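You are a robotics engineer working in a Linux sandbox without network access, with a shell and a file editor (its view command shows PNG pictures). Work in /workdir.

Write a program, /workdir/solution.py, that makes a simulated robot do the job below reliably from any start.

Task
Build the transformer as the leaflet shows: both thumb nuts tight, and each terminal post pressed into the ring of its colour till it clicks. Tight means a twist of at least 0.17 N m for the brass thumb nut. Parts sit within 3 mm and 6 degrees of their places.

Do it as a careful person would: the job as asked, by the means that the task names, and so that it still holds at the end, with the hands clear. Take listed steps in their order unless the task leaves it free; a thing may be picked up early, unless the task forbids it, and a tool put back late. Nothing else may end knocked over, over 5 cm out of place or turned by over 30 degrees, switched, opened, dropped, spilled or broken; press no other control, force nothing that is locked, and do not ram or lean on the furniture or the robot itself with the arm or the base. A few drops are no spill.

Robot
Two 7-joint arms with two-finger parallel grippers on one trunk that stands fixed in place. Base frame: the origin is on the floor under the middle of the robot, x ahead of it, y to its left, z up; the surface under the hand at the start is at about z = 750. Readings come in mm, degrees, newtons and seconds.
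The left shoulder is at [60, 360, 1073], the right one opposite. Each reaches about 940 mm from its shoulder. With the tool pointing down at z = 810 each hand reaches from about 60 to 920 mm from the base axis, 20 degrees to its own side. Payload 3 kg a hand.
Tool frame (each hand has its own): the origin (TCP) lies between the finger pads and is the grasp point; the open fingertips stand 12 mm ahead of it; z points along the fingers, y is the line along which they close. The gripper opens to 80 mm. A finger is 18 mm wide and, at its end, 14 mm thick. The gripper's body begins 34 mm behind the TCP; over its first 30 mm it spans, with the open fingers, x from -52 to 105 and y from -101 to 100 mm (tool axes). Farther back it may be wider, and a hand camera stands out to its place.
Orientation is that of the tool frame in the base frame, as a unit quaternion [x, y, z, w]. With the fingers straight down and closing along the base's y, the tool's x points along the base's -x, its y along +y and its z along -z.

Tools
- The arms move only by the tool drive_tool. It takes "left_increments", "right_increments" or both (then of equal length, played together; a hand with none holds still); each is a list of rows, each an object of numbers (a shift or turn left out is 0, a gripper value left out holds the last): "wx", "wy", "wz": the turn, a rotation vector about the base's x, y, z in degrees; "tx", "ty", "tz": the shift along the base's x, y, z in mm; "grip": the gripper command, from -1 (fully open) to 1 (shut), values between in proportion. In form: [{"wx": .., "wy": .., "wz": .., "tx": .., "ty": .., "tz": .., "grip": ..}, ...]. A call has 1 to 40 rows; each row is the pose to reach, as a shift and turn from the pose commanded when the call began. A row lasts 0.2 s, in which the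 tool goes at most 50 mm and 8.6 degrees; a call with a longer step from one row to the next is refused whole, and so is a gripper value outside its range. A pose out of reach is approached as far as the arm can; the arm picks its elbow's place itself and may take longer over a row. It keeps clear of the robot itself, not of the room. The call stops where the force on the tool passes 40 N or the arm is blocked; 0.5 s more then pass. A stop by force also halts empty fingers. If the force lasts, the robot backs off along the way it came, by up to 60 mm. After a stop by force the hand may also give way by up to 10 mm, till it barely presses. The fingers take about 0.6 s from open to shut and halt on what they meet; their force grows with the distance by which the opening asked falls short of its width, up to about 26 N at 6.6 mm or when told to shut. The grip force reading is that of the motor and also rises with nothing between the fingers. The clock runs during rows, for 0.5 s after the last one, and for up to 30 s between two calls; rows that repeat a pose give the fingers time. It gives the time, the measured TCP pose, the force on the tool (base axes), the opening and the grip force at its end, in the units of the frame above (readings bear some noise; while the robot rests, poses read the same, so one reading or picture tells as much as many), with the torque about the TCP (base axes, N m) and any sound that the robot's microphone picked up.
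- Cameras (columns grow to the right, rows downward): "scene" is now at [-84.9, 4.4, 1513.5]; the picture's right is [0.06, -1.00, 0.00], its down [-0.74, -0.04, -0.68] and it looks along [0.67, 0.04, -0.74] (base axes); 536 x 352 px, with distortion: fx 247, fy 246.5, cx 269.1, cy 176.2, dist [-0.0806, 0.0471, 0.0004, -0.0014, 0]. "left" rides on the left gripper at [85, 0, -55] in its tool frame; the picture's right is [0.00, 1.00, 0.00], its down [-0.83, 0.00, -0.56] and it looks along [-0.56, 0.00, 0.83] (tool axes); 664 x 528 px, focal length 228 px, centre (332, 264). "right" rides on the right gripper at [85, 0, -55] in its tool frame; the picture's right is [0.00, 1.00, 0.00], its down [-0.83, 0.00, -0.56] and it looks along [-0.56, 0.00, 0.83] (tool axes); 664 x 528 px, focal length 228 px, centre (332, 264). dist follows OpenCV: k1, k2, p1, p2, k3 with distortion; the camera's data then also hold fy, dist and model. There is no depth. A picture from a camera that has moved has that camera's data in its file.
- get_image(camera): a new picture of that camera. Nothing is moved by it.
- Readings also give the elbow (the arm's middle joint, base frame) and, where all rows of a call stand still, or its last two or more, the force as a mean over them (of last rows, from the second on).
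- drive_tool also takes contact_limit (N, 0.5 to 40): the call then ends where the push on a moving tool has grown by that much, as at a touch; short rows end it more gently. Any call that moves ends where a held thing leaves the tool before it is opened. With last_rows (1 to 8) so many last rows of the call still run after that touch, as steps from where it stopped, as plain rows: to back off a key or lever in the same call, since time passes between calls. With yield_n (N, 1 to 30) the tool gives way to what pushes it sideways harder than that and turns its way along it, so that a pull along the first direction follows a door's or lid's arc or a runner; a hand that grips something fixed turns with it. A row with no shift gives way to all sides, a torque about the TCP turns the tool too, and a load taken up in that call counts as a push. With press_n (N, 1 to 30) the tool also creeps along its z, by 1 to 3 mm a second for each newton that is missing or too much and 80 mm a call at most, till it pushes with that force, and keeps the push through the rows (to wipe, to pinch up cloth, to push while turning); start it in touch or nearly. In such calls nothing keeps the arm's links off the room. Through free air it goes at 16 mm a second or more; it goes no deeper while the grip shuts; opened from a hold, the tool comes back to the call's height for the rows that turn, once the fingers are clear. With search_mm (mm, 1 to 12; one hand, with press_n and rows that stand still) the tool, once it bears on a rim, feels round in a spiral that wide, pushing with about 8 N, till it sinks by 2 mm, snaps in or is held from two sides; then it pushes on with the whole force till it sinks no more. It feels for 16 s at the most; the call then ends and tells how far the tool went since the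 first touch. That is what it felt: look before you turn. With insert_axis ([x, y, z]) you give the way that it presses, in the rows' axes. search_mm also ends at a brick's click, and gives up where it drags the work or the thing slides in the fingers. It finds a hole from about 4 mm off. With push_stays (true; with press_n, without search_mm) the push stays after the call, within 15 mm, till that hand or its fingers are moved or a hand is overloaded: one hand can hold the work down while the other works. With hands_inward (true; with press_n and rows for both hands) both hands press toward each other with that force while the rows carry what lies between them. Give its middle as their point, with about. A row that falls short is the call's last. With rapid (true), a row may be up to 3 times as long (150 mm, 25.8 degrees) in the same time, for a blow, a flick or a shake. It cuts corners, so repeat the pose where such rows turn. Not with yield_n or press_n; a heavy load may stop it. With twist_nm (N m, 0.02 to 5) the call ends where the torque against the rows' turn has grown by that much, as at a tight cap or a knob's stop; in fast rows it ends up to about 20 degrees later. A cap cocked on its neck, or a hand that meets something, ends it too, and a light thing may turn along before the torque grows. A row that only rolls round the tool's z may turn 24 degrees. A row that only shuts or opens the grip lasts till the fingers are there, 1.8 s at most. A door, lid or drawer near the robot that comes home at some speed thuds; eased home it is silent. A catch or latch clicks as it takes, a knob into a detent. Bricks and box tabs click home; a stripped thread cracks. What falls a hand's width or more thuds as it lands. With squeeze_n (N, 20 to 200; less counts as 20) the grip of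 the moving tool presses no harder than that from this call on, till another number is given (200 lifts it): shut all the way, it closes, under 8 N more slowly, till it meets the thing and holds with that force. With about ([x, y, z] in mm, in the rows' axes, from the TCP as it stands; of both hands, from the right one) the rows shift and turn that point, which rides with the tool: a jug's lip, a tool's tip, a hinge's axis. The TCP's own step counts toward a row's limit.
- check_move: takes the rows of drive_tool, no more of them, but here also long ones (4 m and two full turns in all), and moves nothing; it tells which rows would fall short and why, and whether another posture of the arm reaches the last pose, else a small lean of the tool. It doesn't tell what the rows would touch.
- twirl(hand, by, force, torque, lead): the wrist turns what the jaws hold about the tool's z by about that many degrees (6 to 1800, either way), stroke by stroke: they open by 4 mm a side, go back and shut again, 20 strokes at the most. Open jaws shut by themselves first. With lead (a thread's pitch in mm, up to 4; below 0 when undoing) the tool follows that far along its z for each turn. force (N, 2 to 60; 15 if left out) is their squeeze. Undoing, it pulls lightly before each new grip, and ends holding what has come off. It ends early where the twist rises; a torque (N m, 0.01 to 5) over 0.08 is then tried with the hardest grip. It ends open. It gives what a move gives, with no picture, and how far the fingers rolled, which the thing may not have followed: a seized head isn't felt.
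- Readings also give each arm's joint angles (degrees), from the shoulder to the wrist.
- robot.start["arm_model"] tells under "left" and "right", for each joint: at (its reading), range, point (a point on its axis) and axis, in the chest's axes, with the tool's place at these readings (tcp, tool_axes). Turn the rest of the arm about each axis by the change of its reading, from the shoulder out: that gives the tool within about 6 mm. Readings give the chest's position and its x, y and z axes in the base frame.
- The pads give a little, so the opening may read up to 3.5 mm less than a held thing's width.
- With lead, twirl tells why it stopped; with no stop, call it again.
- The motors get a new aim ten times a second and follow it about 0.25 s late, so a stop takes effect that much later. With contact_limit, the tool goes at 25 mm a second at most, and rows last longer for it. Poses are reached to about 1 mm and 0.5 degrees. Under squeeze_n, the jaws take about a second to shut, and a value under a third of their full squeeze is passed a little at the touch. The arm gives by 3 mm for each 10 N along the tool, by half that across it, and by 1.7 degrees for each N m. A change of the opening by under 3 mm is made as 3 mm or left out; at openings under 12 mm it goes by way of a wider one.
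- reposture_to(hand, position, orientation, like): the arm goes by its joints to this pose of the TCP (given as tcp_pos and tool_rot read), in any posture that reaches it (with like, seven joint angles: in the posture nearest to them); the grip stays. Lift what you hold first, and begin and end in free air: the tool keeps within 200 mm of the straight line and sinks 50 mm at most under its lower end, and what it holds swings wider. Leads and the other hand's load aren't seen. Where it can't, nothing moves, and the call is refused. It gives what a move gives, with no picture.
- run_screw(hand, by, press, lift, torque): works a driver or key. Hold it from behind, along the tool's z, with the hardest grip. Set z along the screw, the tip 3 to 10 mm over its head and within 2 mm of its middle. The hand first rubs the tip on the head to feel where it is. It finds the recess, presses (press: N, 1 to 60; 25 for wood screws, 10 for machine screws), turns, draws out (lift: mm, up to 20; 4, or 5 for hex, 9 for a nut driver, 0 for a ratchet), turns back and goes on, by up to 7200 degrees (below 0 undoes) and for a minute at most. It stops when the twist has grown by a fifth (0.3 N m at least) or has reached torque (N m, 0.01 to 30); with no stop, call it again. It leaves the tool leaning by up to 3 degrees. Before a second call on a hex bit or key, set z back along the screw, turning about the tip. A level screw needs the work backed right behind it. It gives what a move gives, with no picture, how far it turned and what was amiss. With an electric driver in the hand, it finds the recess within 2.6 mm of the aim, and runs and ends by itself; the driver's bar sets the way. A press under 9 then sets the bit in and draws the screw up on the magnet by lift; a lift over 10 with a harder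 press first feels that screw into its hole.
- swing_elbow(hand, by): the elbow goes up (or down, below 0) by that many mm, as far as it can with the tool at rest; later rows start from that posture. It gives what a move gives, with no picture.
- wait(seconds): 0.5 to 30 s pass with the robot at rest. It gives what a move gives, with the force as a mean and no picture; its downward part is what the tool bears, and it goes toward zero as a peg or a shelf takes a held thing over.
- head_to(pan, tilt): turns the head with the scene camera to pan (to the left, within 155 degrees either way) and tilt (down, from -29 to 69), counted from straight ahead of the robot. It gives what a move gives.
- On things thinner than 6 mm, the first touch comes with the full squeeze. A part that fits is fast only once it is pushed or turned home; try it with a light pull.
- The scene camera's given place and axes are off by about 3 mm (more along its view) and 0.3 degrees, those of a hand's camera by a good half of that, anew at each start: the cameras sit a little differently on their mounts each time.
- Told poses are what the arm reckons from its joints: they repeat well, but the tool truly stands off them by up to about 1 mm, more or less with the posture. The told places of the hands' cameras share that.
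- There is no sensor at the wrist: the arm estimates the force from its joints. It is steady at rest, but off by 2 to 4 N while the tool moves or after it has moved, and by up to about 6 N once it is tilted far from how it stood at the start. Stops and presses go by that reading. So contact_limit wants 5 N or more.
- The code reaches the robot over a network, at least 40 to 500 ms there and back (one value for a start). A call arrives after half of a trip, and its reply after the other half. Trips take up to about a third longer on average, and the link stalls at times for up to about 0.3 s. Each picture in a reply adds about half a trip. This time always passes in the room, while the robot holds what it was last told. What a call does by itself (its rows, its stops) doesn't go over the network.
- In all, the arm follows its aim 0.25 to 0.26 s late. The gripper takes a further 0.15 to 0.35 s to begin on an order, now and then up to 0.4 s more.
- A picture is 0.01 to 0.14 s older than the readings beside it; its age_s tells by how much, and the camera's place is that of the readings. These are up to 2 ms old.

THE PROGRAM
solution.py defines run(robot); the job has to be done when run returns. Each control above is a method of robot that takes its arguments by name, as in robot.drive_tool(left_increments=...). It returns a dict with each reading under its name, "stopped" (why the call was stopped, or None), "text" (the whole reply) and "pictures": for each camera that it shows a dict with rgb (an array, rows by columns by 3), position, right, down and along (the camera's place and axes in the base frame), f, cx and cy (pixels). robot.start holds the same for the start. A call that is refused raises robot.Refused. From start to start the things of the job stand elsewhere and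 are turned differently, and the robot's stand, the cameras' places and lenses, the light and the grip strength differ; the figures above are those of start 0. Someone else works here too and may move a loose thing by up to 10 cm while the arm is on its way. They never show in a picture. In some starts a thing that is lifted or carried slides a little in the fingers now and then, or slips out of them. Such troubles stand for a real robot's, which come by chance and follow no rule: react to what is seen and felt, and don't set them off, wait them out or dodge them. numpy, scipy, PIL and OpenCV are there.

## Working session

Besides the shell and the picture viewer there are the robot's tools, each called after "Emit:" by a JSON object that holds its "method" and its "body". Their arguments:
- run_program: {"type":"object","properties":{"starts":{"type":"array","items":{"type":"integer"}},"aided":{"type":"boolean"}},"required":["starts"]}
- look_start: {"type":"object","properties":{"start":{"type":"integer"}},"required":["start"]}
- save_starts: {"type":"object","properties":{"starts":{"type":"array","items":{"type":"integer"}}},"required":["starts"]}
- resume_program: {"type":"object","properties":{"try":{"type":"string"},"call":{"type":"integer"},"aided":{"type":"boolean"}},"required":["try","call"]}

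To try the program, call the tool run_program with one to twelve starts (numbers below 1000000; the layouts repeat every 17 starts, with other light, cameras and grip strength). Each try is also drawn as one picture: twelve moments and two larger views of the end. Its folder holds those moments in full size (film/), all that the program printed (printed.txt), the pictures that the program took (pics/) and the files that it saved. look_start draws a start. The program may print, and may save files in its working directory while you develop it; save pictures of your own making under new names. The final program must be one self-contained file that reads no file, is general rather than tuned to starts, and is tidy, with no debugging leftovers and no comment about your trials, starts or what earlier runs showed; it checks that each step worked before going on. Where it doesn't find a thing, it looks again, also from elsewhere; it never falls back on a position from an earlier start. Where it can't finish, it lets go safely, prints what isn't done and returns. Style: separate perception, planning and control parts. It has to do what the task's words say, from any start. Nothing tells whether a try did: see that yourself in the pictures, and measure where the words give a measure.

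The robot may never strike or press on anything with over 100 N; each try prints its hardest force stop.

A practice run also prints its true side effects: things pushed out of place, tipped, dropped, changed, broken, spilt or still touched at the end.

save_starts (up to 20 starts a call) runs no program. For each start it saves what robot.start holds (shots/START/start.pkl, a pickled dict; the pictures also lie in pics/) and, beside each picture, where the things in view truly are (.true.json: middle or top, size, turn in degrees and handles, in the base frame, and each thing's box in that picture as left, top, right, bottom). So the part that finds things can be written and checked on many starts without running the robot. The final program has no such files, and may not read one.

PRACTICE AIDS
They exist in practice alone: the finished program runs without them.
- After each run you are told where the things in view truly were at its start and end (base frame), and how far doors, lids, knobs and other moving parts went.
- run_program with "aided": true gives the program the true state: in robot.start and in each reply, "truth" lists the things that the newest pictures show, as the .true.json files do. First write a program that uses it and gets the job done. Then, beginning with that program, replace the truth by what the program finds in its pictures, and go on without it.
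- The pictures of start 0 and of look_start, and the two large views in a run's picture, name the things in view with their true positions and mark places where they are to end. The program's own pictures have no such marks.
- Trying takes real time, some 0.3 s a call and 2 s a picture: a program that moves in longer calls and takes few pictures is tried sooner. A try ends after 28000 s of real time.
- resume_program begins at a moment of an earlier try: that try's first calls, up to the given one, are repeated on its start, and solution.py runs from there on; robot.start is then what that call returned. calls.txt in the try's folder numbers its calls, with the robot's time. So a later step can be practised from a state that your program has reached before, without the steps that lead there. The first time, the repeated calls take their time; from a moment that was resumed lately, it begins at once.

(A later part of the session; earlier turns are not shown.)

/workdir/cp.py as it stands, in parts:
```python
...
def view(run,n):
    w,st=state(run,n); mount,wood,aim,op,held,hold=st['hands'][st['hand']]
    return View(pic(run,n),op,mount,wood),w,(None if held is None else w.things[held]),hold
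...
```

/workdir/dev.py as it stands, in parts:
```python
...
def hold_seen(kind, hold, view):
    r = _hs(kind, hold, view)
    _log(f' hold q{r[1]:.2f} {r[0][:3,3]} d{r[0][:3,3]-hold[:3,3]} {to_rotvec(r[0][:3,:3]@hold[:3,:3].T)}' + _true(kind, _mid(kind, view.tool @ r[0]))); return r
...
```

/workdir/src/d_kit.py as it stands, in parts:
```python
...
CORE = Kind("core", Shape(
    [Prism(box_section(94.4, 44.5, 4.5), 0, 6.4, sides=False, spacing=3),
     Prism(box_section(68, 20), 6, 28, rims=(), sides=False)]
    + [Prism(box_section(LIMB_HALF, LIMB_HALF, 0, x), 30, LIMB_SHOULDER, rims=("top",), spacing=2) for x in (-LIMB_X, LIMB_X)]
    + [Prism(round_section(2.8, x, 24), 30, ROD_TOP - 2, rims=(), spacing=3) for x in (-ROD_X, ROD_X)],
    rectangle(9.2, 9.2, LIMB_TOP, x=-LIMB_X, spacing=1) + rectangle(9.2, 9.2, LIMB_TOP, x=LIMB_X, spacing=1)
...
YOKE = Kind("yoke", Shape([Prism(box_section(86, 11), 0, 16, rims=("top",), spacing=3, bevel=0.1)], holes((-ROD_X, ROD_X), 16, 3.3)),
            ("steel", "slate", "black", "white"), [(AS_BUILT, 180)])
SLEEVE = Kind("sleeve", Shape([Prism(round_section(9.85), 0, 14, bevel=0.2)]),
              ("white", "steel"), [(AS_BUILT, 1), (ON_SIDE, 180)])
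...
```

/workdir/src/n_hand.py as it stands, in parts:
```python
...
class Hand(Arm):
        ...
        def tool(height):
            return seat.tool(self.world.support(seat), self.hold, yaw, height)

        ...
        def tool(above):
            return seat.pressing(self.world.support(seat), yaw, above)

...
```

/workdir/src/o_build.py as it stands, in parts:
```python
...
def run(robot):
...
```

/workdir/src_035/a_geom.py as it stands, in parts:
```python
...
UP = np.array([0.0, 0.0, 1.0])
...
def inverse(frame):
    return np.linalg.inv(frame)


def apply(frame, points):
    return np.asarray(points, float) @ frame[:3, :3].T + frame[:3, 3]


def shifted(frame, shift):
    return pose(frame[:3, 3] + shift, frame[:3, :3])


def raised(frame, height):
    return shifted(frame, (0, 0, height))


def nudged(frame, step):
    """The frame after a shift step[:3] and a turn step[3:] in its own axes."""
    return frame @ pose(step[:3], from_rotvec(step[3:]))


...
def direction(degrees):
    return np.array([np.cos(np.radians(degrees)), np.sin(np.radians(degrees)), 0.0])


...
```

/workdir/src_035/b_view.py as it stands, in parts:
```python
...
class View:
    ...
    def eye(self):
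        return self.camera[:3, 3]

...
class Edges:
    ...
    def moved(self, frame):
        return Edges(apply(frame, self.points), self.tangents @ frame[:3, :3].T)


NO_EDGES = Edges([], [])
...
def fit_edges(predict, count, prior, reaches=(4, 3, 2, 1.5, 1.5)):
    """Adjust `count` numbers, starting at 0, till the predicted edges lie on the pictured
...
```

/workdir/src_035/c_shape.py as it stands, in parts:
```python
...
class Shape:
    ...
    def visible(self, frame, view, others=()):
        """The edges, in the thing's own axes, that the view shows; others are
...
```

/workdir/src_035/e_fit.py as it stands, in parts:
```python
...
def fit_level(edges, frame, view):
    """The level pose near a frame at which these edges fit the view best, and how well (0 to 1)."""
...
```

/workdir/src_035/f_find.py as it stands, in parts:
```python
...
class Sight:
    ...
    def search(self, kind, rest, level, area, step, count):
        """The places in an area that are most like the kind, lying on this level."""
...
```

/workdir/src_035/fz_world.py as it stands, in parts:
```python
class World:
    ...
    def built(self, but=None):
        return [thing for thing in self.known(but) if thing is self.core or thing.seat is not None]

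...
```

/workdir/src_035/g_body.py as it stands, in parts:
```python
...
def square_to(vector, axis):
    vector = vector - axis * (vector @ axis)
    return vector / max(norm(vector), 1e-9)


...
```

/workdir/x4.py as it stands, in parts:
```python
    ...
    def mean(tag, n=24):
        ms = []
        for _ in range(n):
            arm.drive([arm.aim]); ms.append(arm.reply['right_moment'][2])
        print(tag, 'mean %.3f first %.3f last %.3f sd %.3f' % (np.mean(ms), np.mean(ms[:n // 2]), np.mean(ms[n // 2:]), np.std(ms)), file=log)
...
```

View /workdir/v.png

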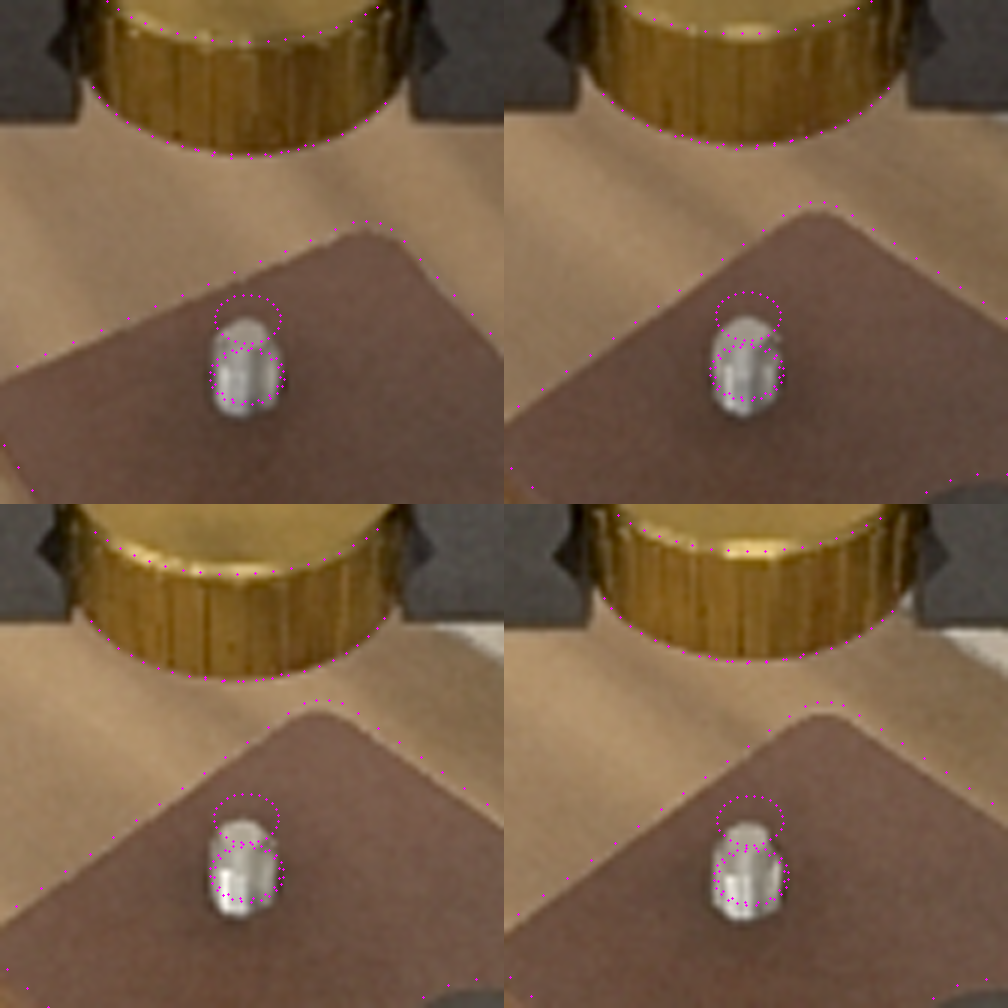

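```bash
cd /workdir && export OMP_NUM_THREADS=1 && cat > t77.py <<'EOF'
from bench import *
import multiprocessing as mp
def board_edges(w,v,hiding):
    t=w.board; others=[(o.kind.shape,o.frame) for o in w.built(but=t)]+hiding
    return t.kind.shape.visible(t.frame,v,others).moved(inverse(w.core.frame)@t.frame)
def cases(run):
    L=open(f'runs/{run}/log.txt').read().split('\n'); out=[]
    for i,l in enumerate(L):
        if re.match(r' height [\d.]+ \(seat 133',l):
            j=next(k for k in range(i,0,-1) if 'image' in L[k]); n=int(re.search(r'#(\d+)',L[j]).group(1))
            x=float(next(re.match(r'OVER x([-\d.]+)',L[k]).group(1) for k in range(i,0,-1) if L[k].startswith('OVER')))
            k=i-1-('search' in L[i-1]); pos=lambda s:np.array(re.search(r'\[([^\]]*)\] F',s).group(1).split(),float)
            tw=[s for s in L[i:i+4] if 'twirl' in s]
            out.append(dict(run=run,n=n,x=x,touch=pos(L[k]),F=float(re.search(r'F \[([^\]]*)\]',L[k]).group(1).split()[2]),fell=not tw or 'nothing' in tw[0],end=pos(tw[-1]) if tw else None,
                            searched=next((pos(s) for s in L[i-1:i+2] if 'search' in s),None)))
    return out
def one(run):
    out=[]
    for c in cases(run):
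        v,w,held,hold=view(run,c['n']); hold=hold_seen(held.kind,hold,v)[0]
        f,q=fit_level(board_edges(w,v,[(held.kind.shape,v.tool@hold)]),w.core.frame,v)
        away=v.tool[:3,0]*-1
        rod=apply(f,(c['x'],0,133)); nut=lambda p:p+v.tool[:3,:3]@hold[:3,3]
        ray=rod-v.eye; flat_rod=v.eye+ray*(883-v.eye[2])/ray[2]
        c.update(dz=f[2,3]-750,h=nut(c['touch'])[2]-750,q=q,e_fit=(rod-c['end'])@away if not c['fell'] else np.nan,e_flat=(flat_rod-c['end'])@away if not c['fell'] else np.nan,
          e_side=(rod-c['end'])@v.tool[:3,1] if not c['fell'] else np.nan, slide=(nut(c['touch'])-rod)@away,side=v.tool[1,3])
        out.append(c)
    return out
if __name__=='__main__':
    runs=sorted(r for r in os.listdir('runs') if r[:3] in ('027','028','029','030','031','034','035','040') and os.path.exists(f'runs/{r}/states.pkl'))
    with mp.Pool(2) as p: R=sum(p.map(one,runs,1),[])
    pickle.dump(R,open('nuts.pkl','wb'))
    A=np.array([[c[k] for k in ('dz','h','e_fit','e_flat','e_side','slide')] for c in R]); ok=~np.isnan(A[:,2])
    print(len(R),'mean',A[ok].mean(0),'sd',A[ok].std(0)); print(np.corrcoef(A[ok].T)[:2])
    for c in sorted(R,key=lambda c:c['dz'])[:14]: print(c['run'][4:],c['n'],c['x'],*(f"{k} {c[k]:.1f}" for k in ('dz','h','e_fit','e_flat','slide')),'FELL'*c['fell'])
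EOF
python3 t77.py
```

```text
97 mean [ -0.83 139.15  -0.18  -0.86  -0.     0.02] sd [0.63 0.53 0.88 0.87 0.81 0.56]
[[ 1.   -0.03 -0.31  0.28 -0.05  0.01]
 [-0.03  1.    0.29  0.27  0.07  0.11]]
start1732 442 -76.0 dz -2.3 h 138.7 e_fit 1.2 e_flat -0.7 slide 0.3 
start1717 331 -76.0 dz -2.0 h 139.4 e_fit 0.4 e_flat -1.2 slide 0.9 
start1718 317 -76.0 dz -2.0 h 138.7 e_fit -0.1 e_flat -1.7 slide -0.2 
start1722 336 76.0 dz -1.9 h 138.6 e_fit -0.5 e_flat -2.1 slide -0.2 
start1730 322 76.0 dz -1.9 h 139.5 e_fit 0.4 e_flat -1.1 slide 0.5 
start1746 299 -76.0 dz -1.8 h 138.4 e_fit 1.0 e_flat -0.5 slide -0.5 
start1742 403 76.0 dz -1.8 h 139.1 e_fit -0.3 e_flat -1.7 slide -0.3 
start1732 359 -76.0 dz -1.7 h 140.3 e_fit nan e_flat nan slide 0.6 FELL
start1736 318 76.0 dz -1.7 h 139.4 e_fit 0.3 e_flat -1.1 slide -0.4 
start1719 325 76.0 dz -1.7 h 139.7 e_fit -0.0 e_flat -1.4 slide 0.3 
start2 440 76.0 dz -1.6 h 139.7 e_fit 0.8 e_flat -0.6 slide 0.0 
start1719 305 -76.0 dz -1.6 h 141.0 e_fit 1.2 e_flat -0.1 slide -0.3 
start16 488 -76.0 dz -1.6 h 140.1 e_fit 0.4 e_flat -0.9 slide -0.0 
start1743 450 -76.0 dz -1.6 h 139.2 e_fit 1.1 e_flat -0.2 slide 0.7 
```

```bash
cd /workdir && export OMP_NUM_THREADS=1 && ls shots | tr '\n' ' '; f=$(ls shots/*/pics/*scene*.true.json shots/*/*scene*.true.json 2>/dev/null | head -1); echo $f; head -c 420 $f; echo; cat t67.py | head -20
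```

```text
0 1 10 11 12 13 14 15 16 2 3 4 5 6 7 8 9 shots/0/pics/000_scene.true.json
{"time_s": 0.0, "things": [{"name": "transformer core", "centre": [648.0, 70.0, 820.0], "size": [190.0, 90.0, 141.0], "yaw": -90.0, "tilt": 0, "foot_top_z": [750.0, 891.0], "box": [239, 145, 284, 180]}, {"name": "green spacer", "centre": [519.0, 54.0, 755.0], "size": [50.0, 50.0, 10.0], "yaw": 163.0, "tilt": 0, "foot_top_z": [750.0, 760.0], "box": [256, 188, 272, 200]}, {"name": "green spacer", "centre": [604.0, 451.
import re,sys,glob,numpy as np,collections
E=collections.defaultdict(list)
for f in sorted(sum([glob.glob(f'runs/{r}_*/log.txt') for r in sys.argv[1:]],[])):
    rows=[];kind=None
    for l in open(f):
        m=re.match(r'ADVANCE after #\d+ the (?:left |right )?([a-z ]+?)(?: at .*)?$',l)
        if m: kind=m.group(1).split()[-1]
        m=re.match(r'  #(\d+) image',l)
        if m: n=int(m.group(1))
        if l.startswith('OVER'): over=True
        m=re.match(r' core True q([\d.]+) \[ *([-\d.]+) +([-\d.]+).*\] ([-\d.]+)',l)
        if m and kind: rows.append((kind,n,over,*map(float,m.groups()))); over=False
        if l.startswith('DRAG') and kind=='post': break
    ref=np.median([r[4:] for r in rows],axis=0)
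    for r in rows:
        if r[2]: E[r[0]].append((np.array(r[4:])-ref,r[3],f[5:18],r[1]))
for k,v in E.items():
    e=np.array([x[0] for x in v]); print(k,len(v),'rms',np.sqrt((e**2).mean(0)).round(2),'q',np.mean([x[1] for x in v]).round(2),[(x[2],x[3],x[0].round(1).tolist(),x[1]) for x in v if np.hypot(*x[0][:2])>1.7 or abs(x[0][2])>1])
```

```bash
cd /workdir && export OMP_NUM_THREADS=1 && cat > t78.py <<'EOF'
from bench import *
import multiprocessing as mp
def edges_of(w,v,hiding):
    edges, steady = NO_EDGES, [t for t in w.built() if t.kind in (CORE, YOKE, SLEEVE)]
    for t in steady if w.board.seat is None else [w.board]:
        others = [(o.kind.shape, o.frame) for o in w.built(but=t)] + list(hiding)
        edges += t.kind.shape.visible(t.frame, v, others).moved(inverse(w.core.frame) @ t.frame)
    return edges
def sightings(run):
    L=open(f'runs/{run}/log.txt').read().split('\n'); k=int(run.split('start')[1])%17
    true=np.array(json.load(open(f'shots/{k}/pics/000_scene.true.json'))['things'][0]['centre'])
    yaws=[float(l.split()[-1]) for l in L if l.startswith(' core True')]; yaw=np.median(yaws)
    for i,l in enumerate(L):
        if l.startswith('DRAG') and float(re.search(r'\[([^\]]*)\]',l).group(1).split()[2])>800: return
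        if l.startswith('OVER'):
            j=next((q for q in range(i,min(i+9,len(L))) if L[q].startswith(' core True')),None)
            if j is None: continue
            n=int(re.search(r'#(\d+)',next(L[q] for q in range(j,0,-1) if 'image' in L[q])).group(1)); x=float(re.match(r'OVER x([-\d.]+)',l).group(1))
            yield n,x,true+x*direction(yaw)
PRI=(1,0.1,0.03)
def one(run):
    out=[]
    for n,x,true in sightings(run):
        v,w,held,hold=view(run,n); hold=hold_seen(held.kind,hold,v)[0]
        e=edges_of(w,v,[(held.kind.shape,v.tool@hold)]); f,q=fit_level(e,w.core.frame,v); row=[f[2,3]-750]
        away=square_to(-v.tool[:3,0],UP); side=np.cross(UP,away)
        for p in PRI:
            s=raised(f,750-f[2,3]); ray=apply(f,(x,0,130))-v.eye; s=shifted(s,ray*(1,1,0)*(750-f[2,3])/ray[2]*(p<1)) 
            st,sup=fit_edges(lambda st:[(v,e.moved(nudged(s,st)))],6,(2,2,p,.01,.01,.5),(2,1.5,1.5,1.5)); g=nudged(s,st)
            err=apply(g,(x,0,0))-true; row+=[err@away,err@side,sup,g[2,3]-750]
        out.append((run,n,held.kind.name.split()[-1],v.tool[2,3],row))
    return out
if __name__=='__main__':
    runs=sorted(r for r in os.listdir('runs') if r[:3] in ('031','034','035','040') and os.path.exists(f'runs/{r}/states.pkl') and '1756' not in r)
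    with mp.Pool(2) as p: R=sum(p.map(one,runs,1),[])
    pickle.dump(R,open('over.pkl','wb'))
    for kind in ('spacer','coil','yoke','sleeve','board','nut','post'):
        A=np.array([r[4] for r in R if r[2]==kind]); print(kind,len(A),f'dz {A[:,0].mean():.2f}±{A[:,0].std():.2f}')
        for k,p in enumerate(PRI):
            a,s,q,z=A[:,1+4*k:5+4*k].T; print(f'   prior {p}: along {a.mean():.2f}±{a.std():.2f} side {s.mean():.2f}±{s.std():.2f} q {q.mean():.2f} z {z.mean():.2f} corr(dz,along) {np.corrcoef(A[:,0],a)[0,1]:.2f}')
EOF
time python3 t78.py
```

```text
spacer 140 dz -1.35±0.66
   prior 1: along 0.37±0.62 side 0.03±0.53 q 0.73 z -1.13 corr(dz,along) -0.16
   prior 0.1: along -0.39±0.77 side -0.22±0.88 q 0.65 z -0.04 corr(dz,along) 0.49
   prior 0.03: along -0.41±0.77 side -0.23±0.90 q 0.64 z -0.00 corr(dz,along) 0.49
coil 140 dz -1.33±0.60
   prior 1: along 0.34±0.59 side 0.03±0.53 q 0.75 z -1.19 corr(dz,along) -0.06
   prior 0.1: along -0.31±0.64 side -0.07±0.80 q 0.67 z -0.04 corr(dz,along) 0.43
   prior 0.03: along -0.33±0.65 side -0.08±0.82 q 0.66 z -0.00 corr(dz,along) 0.43
yoke 34 dz -1.25±0.53
   prior 1: along 0.15±0.53 side 0.10±0.51 q 0.77 z -1.26 corr(dz,along) 0.03
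   prior 0.1: along -0.10±0.63 side -0.13±0.73 q 0.69 z -0.04 corr(dz,along) 0.25
   prior 0.03: along -0.11±0.63 side -0.13±0.74 q 0.68 z -0.00 corr(dz,along) 0.26
sleeve 67 dz -1.11±0.79
   prior 1: along 0.17±1.00 side 0.06±0.60 q 0.77 z -1.07 corr(dz,along) -0.45
   prior 0.1: along -0.53±0.86 side 0.02±0.60 q 0.69 z -0.03 corr(dz,along) 0.14
   prior 0.03: along -0.54±0.87 side 0.02±0.60 q 0.69 z -0.00 corr(dz,along) 0.15
board 35 dz -0.72±0.46
   prior 1: along 0.02±0.96 side 0.30±0.96 q 0.72 z -0.72 corr(dz,along) -0.19
   prior 0.1: along -0.19±0.98 side 0.78±1.22 q 0.68 z -0.01 corr(dz,along) 0.04
   prior 0.03: along -0.19±0.98 side 0.79±1.22 q 0.67 z -0.00 corr(dz,along) 0.04
nut 71 dz -0.87±0.68
   prior 1: along -0.07±1.08 side 0.10±0.87 q 0.82 z -0.92 corr(dz,along) -0.29
   prior 0.1: along -0.70±1.18 side 0.15±0.96 q 0.73 z -0.03 corr(dz,along) 0.21
   prior 0.03: along -0.72±1.19 side 0.15±0.97 q 0.72 z -0.00 corr(dz,along) 0.22
post 163 dz -0.79±0.58
   prior 1: along 0.74±0.97 side 0.16±0.86 q 0.89 z -0.87 corr(dz,along) -0.24
   prior 0.1: along -0.52±1.41 side 0.12±0.90 q 0.79 z -0.05 corr(dz,along) 0.58
   prior 0.03: along -0.58±1.44 side 0.12±0.89 q 0.78 z -0.00 corr(dz,along) 0.59
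real	1m31.952s
user	2m47.788s
sys	0m9.878s
```

```bash
cd /workdir && python3 - <<'EOF'
import pickle,numpy as np
R=pickle.load(open('nuts.pkl','rb'))
for c in sorted([c for c in R if c['searched'] is not None or c['fell']],key=lambda c:c['h']):
    d=c['searched']-c['touch'] if c['searched'] is not None else np.zeros(3)
    print(c['run'],c['n'],f"dz {c['dz']:.1f} h {c['h']:.1f} F {c['F']:.0f} went {d.round(1)} -> {c['h']+d[2]:.1f}",'FELL'*c['fell'], f"end-searched {(c['end']-c['searched']).round(1)}" if not c['fell'] else '')
EOF
grep -B3 -A3 "40 N" runs/040_start1746/log.txt | sed -e 's/ J [-0-9 ]*/ /' | cut -c1-220 | head -12; grep -E "^DRAG|TROUBLE|perched" runs/040_start1756/log.txt | cut -c1-120
```

```text
040_start1746 299 dz -1.8 h 138.4 F 6 went [-0.1 -0.1 -0.1] -> 138.3  end-searched [ 0.5  0.2 -0.6]
040_start1749 273 dz -1.4 h 138.8 F 4 went [0. 0. 0.] -> 138.8  end-searched [-1.1 -0.4 -6.4]
040_start1742 349 dz -1.1 h 138.8 F 6 went [ 0.  -0.1 -0.1] -> 138.7  end-searched [-0.1 -0.4 -4.6]
040_start1756 386 dz -1.4 h 138.9 F 6 went [ 0.   0.  -0.2] -> 138.7  end-searched [-0.9 -0.9 -5. ]
040_start1749 322 dz -1.2 h 138.9 F 8 went [-0.1  0.   0. ] -> 138.9  end-searched [ 0.1 -0.6 -5.5]
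040_start1746 322 dz -0.3 h 139.0 F 4 went [-0.2 -0.1 -0.3] -> 138.7  end-searched [0.8 0.2 0.5]
040_start1748 321 dz -1.5 h 139.1 F 10 went [ 0.4 -0.7 -0.6] -> 138.5  end-searched [ 0.  -0.8  2.2]
040_start1742 403 dz -1.8 h 139.1 F 7 went [ 0.   0.  -0.1] -> 139.0  end-searched [ 0.5 -0.7 -4.1]
040_start1744 411 dz -0.8 h 139.2 F 6 went [-0.1 -0.1  0. ] -> 139.2  end-searched [ 1.2  1.1 -6. ]
040_start1743 450 dz -1.6 h 139.2 F 6 went [ 0.3  0.2 -0.3] -> 138.9  end-searched [-1.1 -0.6 -5.1]
040_start1745 306 dz 0.2 h 139.3 F 7 went [-0.1  0.  -0.1] -> 139.2  end-searched [ 1.1  0.9 -4.9]
040_start1745 289 dz -0.5 h 139.4 F 6 went [ 0.  -0.1  0. ] -> 139.4  end-searched [-0.4  0.8 -5.7]
040_start1750 317 dz 0.7 h 139.4 F 7 went [-0.1  0.  -0.3] -> 139.1  end-searched [ 0.7  0.6 -5.1]
040_start1747 334 dz -1.5 h 139.6 F 4 went [0. 0. 0.] -> 139.6  end-searched [ 0.5 -0.1 -4.7]
040_start1744 390 dz -0.9 h 139.6 F 8 went [-0.1  0.   0. ] -> 139.6  end-searched [ 0.9 -0.2 -3.6]
040_start1748 286 dz -0.6 h 139.6 F 4 went [-0.1 -0.5 -0.7] -> 138.9  end-searched [ 0.2 -0.4 -4.8]
040_start1750 298 dz -0.2 h 139.7 F 4 went [0.  0.1 0. ] -> 139.7  end-searched [-1.3 -0.6 -5. ]
040_start1747 317 dz -1.5 h 139.7 F 5 went [-0.1  0.1 -0.1] -> 139.6  end-searched [ 0.2 -0.6 -2.8]
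035_start1732 327 dz -1.2 h 140.1 F 7 went [0. 0. 0.] -> 140.1 FELL 
035_start1732 359 dz -1.7 h 140.3 F 9 went [0. 0. 0.] -> 140.3 FELL 
040_start1756 407 dz -1.1 h 140.3 F 8 went [-0.5 -1.5 -1.5] -> 138.8  end-searched [-1.2 -0.4 -4.6]
040_start1743 317 dz -1.4 h 140.3 F 6 went [ 1.4  3.2 -7.3] -> 133.0 FELL 
040_start1743 380 dz -1.4 h 140.4 F 8 went [ 2.3  3.7 -4.9] -> 135.5 FELL 
031_start1719 305 dz -1.6 h 141.0 F 11 went [-0.2 -0.4 -1.9] -> 139.1  end-searched [-1.1 -0.1 -5.6]
030_start1711 329 dz -1.2 h 141.2 F 9 went [ 0.1 -1.2 -2.6] -> 138.6  end-searched [-1.1 -0.3 -5. ]
  #323 t810 r 1r  [ 664.3 -223.3  921.2] F [-0.3  0.1 -0.8] op 23.6 
  #324 t812 r 3r {'contact_limit': 14.0} [ 664.3 -222.8  909.3] F [ 2.7 -1.   0.4] op 23.6 
 settled err [ 0.2 -0.3  0.1] off [0. 0. 0.]
  #325 t813 r 6r {'contact_limit': 14.0} [ 663.  -222.7  904.2] F [ 1.4  0.6 -0.5] op 23.8 STOP stopped in row 5 (right hand): the force on the tool passed its limit at 40 N (the readings are from after the stop)
  #326 t815 r 3r {'contact_limit': 14.0} [ 662.8 -222.6  903.2] F [-6.3 -2.1  4.3] op 23.8 
  #327 t832 r 2r {'press_n': 8, 'search_mm': 3} [ 662.6 -222.7  902.9] F [-1.2  2.5  7.8] op 23.6 the right tool went since the first touch: [-0.2, -0.1, -0.3]
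 height 138.7 (seat 133.0 entry 141.0)
TROUBLE the right arm was stopped: stopped in row 9 (right hand): the held thing left the tool; the commanded pose is no
TROUBLE the right arm was stopped: stopped in row 14 (right hand): the held thing left the tool; the commanded pose is n
TROUBLE the jaws read 59 mm on the taped coil
TROUBLE the jaws read 58 mm on the taped coil
DRAG to [638.1 -30.2 822. ] 95.2
```

```bash
cd /workdir && wc -l src/* && cat build.sh && ls runs | tail -15
```

```text
    17 src/0_head.py
    90 src/a_geom.py
   214 src/b_view.py
   103 src/c_shape.py
   122 src/d_kit.py
    81 src/e_fit.py
   229 src/f_find.py
   212 src/fz_world.py
   178 src/g_body.py
   426 src/h_plan.py
   173 src/m_arm.py
   322 src/n_hand.py
   229 src/o_build.py
  2396 total
#!/bin/bash
# build.sh [extra files]: concatenate sources into solution.py
cd /workdir; cat src/*.py "$@" > solution.py; python3 -c "
import re
s=open('/workdir/solution.py').read().rstrip()+'\n'; open('/workdir/solution.py','w').write(s); compile(s,'solution.py','exec')"
035_start1741
036_start1739
037_start1739
038_start1739
039_start1732
040_start1742
040_start1743
040_start1744
040_start1745
040_start1746
040_start1747
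040_start1748
040_start1749
040_start1750
040_start1756
```

```bash
cd /workdir && cat src/n_hand.py
```

```text
# ----------------------------------------------------------------------------
# Control: what a hand does with the parts
# ----------------------------------------------------------------------------

LOOK_HEIGHT, OVERVIEW_HEIGHT, MEETING_POINT = 55.0, 960.0, (440.0, 0.0, 1000.0)
THREAD_PITCH, FREE_TURNS, NUT_OPENING = 1.0, 5.2, 39.0
TIGHT, SIDE_VIEW_WEIGHT = 0.17, 0.4


class Hand(Arm):
    """An arm at work on the bench; it keeps the world up to date with what it sees."""

    def __init__(self, robot, name, world):
        super().__init__(robot, name)
        self.world = world
        self.held = self.hold = self.grip = self.target = None
        self.home = pose((470, self.side * 520, 1070), hand_down(180))

    def travel(self, target, opening, beyond):
        """Go up, across and down to a pose, clear of all that is known, so that the pose `beyond` is in reach next."""
        load, ends = self.held and (self.held.kind.shape, self.hold), [target] if beyond is None else [target, beyond]
        ways = routes(self.side, self.aim, target, max(self.opening, opening or 0), self.world.obstacles([self.held]), load)
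        way = next((way for way in ways if self.reaches(way + ends)), None)
        if not way:
            raise NoWay(self.name, ends[-1])
        rise, descent = subdivide(self.aim, way[:1], 20, 8), subdivide(way[-1], [target], 20, 8)
        if opening is not None and way[0][2, 3] > self.aim[2, 3] + 1:
            self.go_through(*rise)
            rise = []
        self.go_through(*rise, *way[1:], *descent, opening=opening, step=45)

    def go(self, target, opening=None, beyond=None):
        """Travel to a pose, to stand there with the shoulder unwound and the elbow up."""
        for _ in range(2):
            if self.wound:
                self.untangle()
            self.travel(target, opening, beyond)
            if not self.wound:
                break
        self.keep_elbow_up()

    def park(self):
        if distance(self.aim, self.home)[0] > 5:
            try:
                self.go(self.home)
            except NoWay:
                self.untangle()
                self.go(self.home)
            self.take_bearings()

    def untangle(self):
        """Rise high above everything and take up the usual posture: there, or else at home."""
        self.move(raised(self.aim, self.home[2, 3] + 30 - self.aim[2, 3]))
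        self.take_bearings()
        if self.tool[2, 3] > TABLE + 280 and not self.reposture(self.aim):
            self.reposture(self.home)

    @property
    def dropped(self):
        return self.held is not None and self.opening < 2.5

    def look_over(self, point):
        """A view of a point from above and from the robot's side."""
        x, y = np.clip(point[:2] - (40, 0), (400, -600), (760, 500))
        self.go(pose((x, y, OVERVIEW_HEIGHT), hand_down(180)), FULL_OPENING)
        return self.look()

    def sight_core(self):
        """Take a view, and fit the core to it."""
        view = self.look()
        if self.held:
            self.check_hold(view)
        if not self.world.follow_core(view, [(self.held.kind.shape, view.tool @ self.hold)] if self.held else []):
            raise Lost(self.world.core)
        return view

    def sight(self, thing):
        """Take a view, and find in it a thing that should lie close by."""
        if thing.seat is not None:
            self.sight_core()
            return
        view = self.look()
        if not any(self.world.follow(thing, view, reach) for reach in (30 + thing.kind.shape.radius, 220)):
            raise Lost(thing)

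    def reach_for(self, thing, grip):
        """Bring the open hand to a thing. Returns False, without touching it, if it lies elsewhere by now."""
        planned, lying, self.grip = grip.on(thing), (thing.rest, thing.perched), grip
        self.go(raised(planned, LOOK_HEIGHT), grip.opening, planned)
        self.sight(thing)
        self.target = grip.on(thing)
        if (thing.rest, thing.perched) != lying or max(distance(self.target, planned)) > 6:
            return False
        self.go_through(raised(self.target, 30), step=20)
        self.settle(self.target, 0.8)
        return True

    def take(self, thing):
        """Shut the jaws on a thing that the hand has reached for."""
        grip = self.grip
        error = (inverse(self.target) @ self.tool)[:3, 3] * (1, 0, 1)
        self.set_opening(0)
        less, more = (0.45 * grip.width, 6) if thing.perched else (4.5, 2)
        if not grip.width - less < self.opening < grip.width + more:
            raise Trouble(f"the jaws read {self.opening:.0f} mm on the {thing.kind.name}")
        self.held, self.hold = thing, shifted(grip.hold, -error)

    def offer(self):
        """Hold a long thing upright, out toward the other arm."""
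        self.go(pose(MEETING_POINT, hand_down(-90 * self.side, -90)))

    def take_over(self, giver):
        """Take what the other hand offers, by its other face and just above that hand's fingers."""
        thing, given, back = giver.held, giver.grip, pose((0, 0, -130))
        self.grip = Grip(thing.kind, thing.rest, given.yaw, along=given.along + 26 * direction(given.yaw)[0])
        self.target = giver.tool @ giver.hold @ pose((0, 0, thing.kind.height), OVERTURNED) @ inverse(self.grip.hold)
        self.go(self.target @ back, self.grip.opening)
        self.feel_to(self.target)
        self.take(thing)
        giver.held = None
        giver.set_opening(self.grip.opening)
        giver.go_through(giver.aim @ back, step=20)

    def check_hold(self, view):
        hold, quality = hold_seen(self.held.kind, self.hold, view)
        if quality < 0.4:
            raise Trouble(f"the {self.held.kind.name} does not show in the jaws as it was taken")
        self.hold = hold

    def let_go(self, opening):
        """Open the jaws and rise to where the camera sees what they held."""
        self.held = None
        self.set_opening(opening)
        self.go_through(raised(self.aim, LOOK_HEIGHT), step=15)

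    def set_down(self, base):
        """Lower the held thing till it lies on the bench at this base, and let it go."""
        thing, tool = self.held, raised(base @ self.grip.laying, 0.5)
        self.go(raised(tool, 30))
        self.feel_to(tool)
        thing.frame = base @ thing.rest.pose
        self.let_go(self.grip.opening)
        self.sight(thing)

    def drag(self, thing, trail):
        """Slide a thing through a trail, in the jaws or under the fingertips."""
        options = {}
        if isinstance(self.grip, Touch):
            self.feel_to(raised(self.aim, -TOUCH_GAP), step=2)
            self.press(10)
            options = {"press_n": 10, "insert_axis": [0, 0, -1]}
        else:
            self.take(thing)
        offset = self.aim[:3, 3] - trail[0][0][:3, 3]
        stopped = self.move(*(shifted(tool, offset) for tool, _ in trail), step=8, swing=4, **options)
        self.world.slide(thing, min(trail, key=lambda stop: distance(stop[0], self.tool)[0])[1])
        self.let_go(self.grip.opening)
        self.take_bearings()
        self.sight(thing)
        if stopped:
            raise Trouble(f"the {thing.kind.name} would not slide: {stopped}")

    def back_out(self):
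        """After trouble: ease off, and rise clear of the work with what is still held."""
        for _ in range(2):
            self.move(self.tool)
            if self.dropped:
                self.held.lose(self.tool[:3, 3])
                self.held = None
            if self.grip and not self.held:
                self.set_opening(max(self.opening, self.grip.opening))
            if not self.move(raised(self.aim, np.clip(TABLE + 230 - self.tool[2, 3], 0, LOOK_HEIGHT)), step=10):
                break
        self.take_bearings()

    def height_over(self, seat):
        """How high the held part is, counted as the seat's height is."""
        return (inverse(self.world.support(seat)) @ self.tool @ self.hold)[2, 3]

    def bring_over(self, seat, yaw):
        """Hold the part just over what guides it. Returns the tool pose for any height of it."""
        def tool(height):
            return seat.tool(self.world.support(seat), self.hold, yaw, height)

        above, aside = seat.lookout
        lookout, known = tool(seat.entry + above), self.world.core.frame
        self.go(lookout @ pose((0, -aside * np.sign(lookout[0, 1]), 0)), beyond=tool(seat.lowest(self.hold)))
        self.sight_core()
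        if aside and distance(known, self.world.core.frame)[0] < 4:
            self.world.move_core(between(known, self.world.core.frame, SIDE_VIEW_WEIGHT))
        self.go_through(tool(seat.entry + 16), step=15)
        offset = self.settle(tool(seat.entry + 4), 0.45)
        return lambda height: shifted(tool(height), offset)

    def leave_on(self, seat, yaw):
        self.world.build_in(self.held, seat, yaw)
        seat.side, seat.firm, seat.snug, seat.tight = self.side, seat.kind is NUT, False, False
        self.held = None

    def swung(self, depth):
        """Whether a long part has swung in the jaws as it would if one of its ends had not gone this deep."""
        swing = np.degrees(max(depth, 5.5) / ROD_X)
        hold, _ = swung_hold(self.held.kind, self.hold, self.look(), 0.5, swing * np.linspace(-1.4, 1.4, 5))
        return distance(hold, self.hold)[1] > 0.45 * swing

    def slip_on(self, seat, yaw):
        """Slide the held part down its limb or rods, and let it go."""
        tool, on_both_rods = self.bring_over(seat, yaw), seat.kind in (YOKE, BOARD)
        depth = 5.5 if on_both_rods else 11
        self.feel_to(tool(seat.entry - depth), step=1.5)
        if self.height_over(seat) > seat.entry - depth / 2:
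            self.press(8, search_mm=4)
            if self.height_over(seat) > seat.entry - depth / 2:
                raise Trouble(f"the {seat.kind.name} does not go on")
        if on_both_rods and self.swung(seat.entry - self.height_over(seat)):
            self.move(tool(seat.entry + 12), step=2)
            raise Trouble(f"the {seat.kind.name} goes on at one end only")
        for _ in range(2):
            above = self.height_over(seat) - seat.lowest(self.hold)
            if above > 2.5:
                self.feel_to(raised(self.aim, -above))
        above = self.height_over(seat) - seat.height
        if above > 4 and on_both_rods:
            self.check_hold(self.look())
            self.move(tool(seat.entry + 4), step=2, swing=1)
            raise Trouble(f"the {seat.kind.name} sticks {above:.0f} mm above its seat")
        self.leave_on(seat, yaw)
        self.let_go(self.grip.width + 9)
        if seat.on_limb:
            above = self.world.height_seen(seat, self.look())
        seat.firm = above is not None and above < 2.5

    def plug_in(self, seat, yaw):
        """Stand the held post in its socket, and let it go."""
        tool = self.bring_over(seat, yaw)
        self.clicked = False
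        self.feel_to(tool(seat.lowest(self.hold)), step=1.5)
        if self.height_over(seat) > seat.entry - 2.5:
            self.press(8, search_mm=3)
            if self.height_over(seat) > seat.entry - 2.5:
                raise Trouble(f"the {seat.kind.name} does not find its socket")
        self.leave_on(seat, yaw)
        self.let_go(self.grip.width + 7)

    def press_home(self, seat, yaw):
        """Press a part down with the fingertips, astride of the limb or rod that it is on."""
        def tool(above):
            return seat.pressing(self.world.support(seat), yaw, above)

        travel = seat.entry - seat.height
        self.go(tool(travel + 35), 26 if seat.on_limb else 9 if seat.kind is SLEEVE else 0)
        self.sight_core()
        offset = self.settle(tool(travel + 5), 0.8)
        self.feel_to(shifted(tool(-5), offset), step=2)
        if self.tool[2, 3] < tool(-3.5)[2, 3]:
            raise Lost(seat.part)
        self.press(26 if seat.on_board else 10, rows=10)
        if seat.on_board and not self.clicked:
            self.press(30, rows=10)
        above = self.tool[2, 3] - tool(0)[2, 3]
        self.move(raised(self.aim, travel + 45), step=15)
        self.take_bearings()
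        if seat.on_limb and above > 2.5:
            above = self.world.height_seen(seat, self.look())
            if above is None:
                raise Lost(seat.part)
        seat.firm = above < 2.5 and (self.clicked or not seat.on_board)
        if not seat.firm:
            raise Trouble(f"the {seat.kind.name} does not go home; it stands {above:.0f} mm high")

    def screw_on(self, seat, yaw):
        """Set the held nut on its rod and run it down till it nearly bears."""
        tool = self.bring_over(seat, yaw)
        self.feel_to(tool(seat.entry - 5), step=1.5)
        self.press(8, search_mm=3)
        if self.height_over(seat) > seat.entry - 0.3:
            raise Trouble("the nut does not find its rod")
        self.leave_on(seat, yaw)
        self.run_down(seat, 360 * FREE_TURNS, 0.15)
        self.let_go(NUT_OPENING)

    def run_down(self, seat, degrees, torque):
        """Turn a nut with a light grip, so far or till its twist reaches the torque."""
        while degrees > 30:
            rolled, stopped = self.twirl(min(degrees, 1800), force=15, torque=torque, lead=THREAD_PITCH)
            if stopped and "nothing" in stopped:
                raise Lost(seat.part)
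            degrees = 0 if stopped else degrees - max(rolled, 90)

    def resists(self, seat, torque):
        """Whether the nut between the open jaws bears this twist."""
        self.move(self.aim @ flat(0, 0, 0, -15))
        self.set_opening(0)
        if self.opening < 18:
            raise Lost(seat.part)
        stopped = self.move(self.aim @ flat(0, 0, 0, 8), swing=1, twist_nm=torque)
        self.set_opening(NUT_OPENING)
        return "torque" in (stopped or "")

    def tighten(self, seat, hold, yaw, fully):
        """Turn a nut till it just bears, or fully: till the hardest grip slips on it and it
        has stood the test of its twist twice running."""
        def tool():
            return seat.tool(self.world.support(seat), hold, yaw, seat.height + 0.5)

        self.go(raised(tool(), LOOK_HEIGHT), NUT_OPENING)
        self.sight_core()
        self.go_through(raised(tool(), 22), step=15)
        self.settle(tool(), 0.6)
        if fully:
            tests = []
            while tests[-2:] != [True, True]:
                if len(tests) == 12:
                    raise Trouble("the nut does not come tight")
                self.twirl(180, force=60, torque=0.6)
                tests.append(self.resists(seat, TIGHT))
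        else:
            self.run_down(seat, 900, 0.07)
        seat.snug, seat.tight = True, fully
        self.let_go(NUT_OPENING)
```

```bash
cd /workdir && cat src/o_build.py
```

```text
# ----------------------------------------------------------------------------
# The job
# ----------------------------------------------------------------------------

SURVEY_SPOTS = {1: ((500, 380), (760, 380), (740, 110), (500, 110)), -1: ((500, -440), (760, -440), (740, -160), (500, -160))}
SURVEY_SHIFTS, SURVEY_HEIGHT = ((0, 0), (-70, 90), (-40, -70)), 980.0
TRIES_A_STEP = 30


class Builder:
    """Works through the leaflet with one hand at a time."""

    def __init__(self, robot):
        self.world = World()
        self.hands = {1: Hand(robot, "left", self.world), -1: Hand(robot, "right", self.world)}
        self.working = self.hands[1]
        self.seats, self.post_seats = leaflet_seats(), []
        self.shifts = itertools.cycle(SURVEY_SHIFTS)
        self.core_seen, self.doubt = False, None

    def hand(self, side):
        """The hand of one side, once the other is out of its way."""
        self.working = self.hands[-side]
        self.working.park()
        self.working = self.hands[side]
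        return self.working

    def look_over(self, point):
        return self.hand(1 if point[1] > -30 else -1).look_over(point)

    def get_ready(self):
        for hand in self.hands.values():
            self.working = hand
            hand.go_through(pose((450, hand.side * 400, 1050), hand_down(180)), opening=FULL_OPENING)
            hand.calibrate()
            hand.go_through(hand.home)
        for _ in SURVEY_SHIFTS:
            self.survey()
            if not self.world.missing():
                break

    def survey(self):
        """Look over the whole bench, each time from other spots."""
        views, shift = [], next(self.shifts)
        self.working.park()
        for side, spots in SURVEY_SPOTS.items():
            hand = self.hand(side)
            for spot in spots:
                hand.go_through(pose((*np.add(spot, shift), SURVEY_HEIGHT), hand_down(180)), opening=FULL_OPENING)
                views.append(hand.look())
            hand.go_through(hand.home)
        self.world.survey(views)

    def look_round(self, point):
        """Look at a point from up to three sides, till all things are accounted for. Returns the views."""
        views, aside = [], np.r_[next(self.shifts), 0] / 2
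        for shift in ((0, 0, 0), (70, 110, 0), (70, -110, 0)):
            views.append(self.look_over(point + aside + shift))
            self.world.review(views, point)
            if not self.world.missing():
                break
        return views

    def find_again(self, thing):
        """Look for a missing thing: all over the bench, where it was lost, and on other things there."""
        self.survey()
        if thing.frame is None and thing.lost_at is not None:
            views = self.look_round(thing.lost_at)
            if thing.frame is None:
                self.world.find_perched(thing, views)

    def locate_core(self):
        core = self.world.core
        if core.frame is None:
            self.survey()
        self.core_seen = core.frame is not None and self.world.find_core(self.look_over(core.middle + (0, next(self.shifts)[1], 0)))
        if not self.core_seen:
            raise Trouble("the core is not to be seen")

    def advance(self, seat):
        """Make one move toward filling a seat."""
        for thing in self.world.of_kind(seat.kind):
            if thing.frame is None:
                self.find_again(thing)
        parts = [thing for thing in self.world.loose() if thing.kind is seat.kind]
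        plan = next_move(self.world, parts, seat)
        if not plan:
            for part in parts:
                part.lose(part.middle)
            raise Trouble(f"there is no way to get at a {seat.kind.name}")
        self.carry_out(plan, seat)

    def carry_out(self, plan, seat):
        hand, thing = self.hand(plan.side), plan.thing
        if not hand.reach_for(thing, plan.grip):
            return
        if plan.trail:
            hand.drag(thing, plan.trail)
            return
        hand.take(thing)
        if plan.spot is not None:
            hand.set_down(plan.spot)
        elif thing.face_down:
            self.turn_over(hand, thing)
        else:
            cost, yaw = Planner(self.world, thing, seat).seating(hand.side, hand.hold, plan.grip.width)
            if cost == np.inf:
                raise Trouble(f"the {seat.kind.name} cannot be put on as it is held")
            (hand.plug_in if seat.on_board else hand.screw_on if seat.kind is NUT else hand.slip_on)(seat, yaw)

    def turn_over(self, giver, board):
        """Pass the board from hand to hand, lay it down, and see anew which way round it lies."""
        giver.offer()
        taker = self.working = self.hands[-giver.side]
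        taker.take_over(giver)
        self.hand(taker.side).set_down(Planner(self.world, board, None).free_spot(taker.side, taker.grip))
        board.lose(board.middle)
        self.look_round(board.lost_at)

    def secure(self, seat):
        side, yaw = Planner(self.world, seat.part, seat).pressing()
        self.hand(side).press_home(seat, yaw)

    def tighten(self, seat, fully):
        grip = fitting_grips(NUT, NUT.rests[0])[0]
        planner = Planner(self.world, seat.part, seat)
        ways = {side: planner.seating(side, grip.hold, NUT_OPENING) for side in self.hands}
        side = min(ways, key=lambda side: ways[side][0] + 15 * (side != self.working.side))
        if ways[side][0] == np.inf:
            raise Trouble(f"neither hand can get at {seat}")
        self.hand(side).tighten(seat, grip.hold, ways[side][1], fully)

    def read_rings(self):
        view = self.look_over(self.world.board.middle + (0, next(self.shifts)[1] / 2, 0))
        if not self.world.follow_core(view):
            raise Lost(self.world.core)
        colours = self.world.ring_colours(view)
        if not colours:
            raise Trouble("the colours of the board's rings are not to be made out")
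        self.post_seats = [Seat(POSTS[colour], x, BOARD_THICKNESS, BOARD_THICKNESS + PIN_LENGTH) for colour, x in zip(colours, SOCKET_X)]

    def steps_left(self):
        """What is still to do, in its order, as (words, action, arguments)."""
        def filling(seats):
            for seat in seats:
                if not seat.filled:
                    yield f"put on {seat}", self.advance, (seat,)
                elif not seat.firm:
                    yield f"press home {seat}", self.secure, (seat,)

        if self.world.bench is None:
            yield "look over the bench", self.get_ready, ()
        if not self.core_seen:
            yield "find the core", self.locate_core, ()
        yield from filling(self.seats)
        first, second = self.seats[-2:]
        if not second.snug:
            yield f"turn down {second}", self.tighten, (second, False)
        for seat in (first, second):
            if not seat.tight:
                yield f"tighten {seat}", self.tighten, (seat, True)
        if not self.post_seats:
            yield "put the posts into their rings", self.read_rings, ()
        yield from filling(self.post_seats)

    def note(self, trouble):
        """Take in what a trouble means; the clearing up comes before the next step."""
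        hand, lost = self.working, getattr(trouble, "thing", None)
        self.doubt = hand.tool[:3, 3] if lost is None else lost.middle
        if lost is self.world.core:
            self.core_seen = False
        elif lost:
            lost.lose(self.doubt)
        if not hand.dropped:
            self.world.mishaps.append((hand.side, getattr(trouble, "target", hand.aim)))

    def empty_hands(self):
        for hand in (self.working, self.hands[-self.working.side]):
            if hand is self.working or hand.held:
                hand.back_out()
            if hand.held:
                self.hand(hand.side).set_down(Planner(self.world, hand.held, None).free_spot(hand.side, hand.grip))

    def clear_up(self):
        self.empty_hands()
        if self.world.bench is not None:
            self.look_round(self.doubt)
        self.doubt = None

    def build(self):
        """Do step after step, and clear up after each trouble. Returns the last trouble if it has to give up."""
        tries, trouble = collections.Counter(), None
        while step := next(self.steps_left(), None):
            words, action, arguments = step
            if tries[words] >= TRIES_A_STEP:
                return trouble or f"no progress in trying to {words}"
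            tries[words] += 1
            try:
                if self.doubt is None:
                    action(*arguments)
                else:
                    self.clear_up()
            except Exception as caught:
                trouble = caught
                self.note(trouble)
        return None

    def stand_down(self):
        """Put down what is held, and take both hands clear of the work."""
        for _ in range(3):
            try:
                if self.doubt is not None:
                    self.empty_hands()
                return self.working.park()
            except Exception as trouble:
                self.note(trouble)
        return None


def run(robot):
    builder = Builder(robot)
    trouble = builder.build()
    builder.stand_down()
    if trouble:
        print(f"Stopped: {trouble}. Not done:", "; ".join(words for words, *_ in builder.steps_left()))
    else:
        print("The transformer is built: both nuts are tight and all five posts have clicked home.")
```

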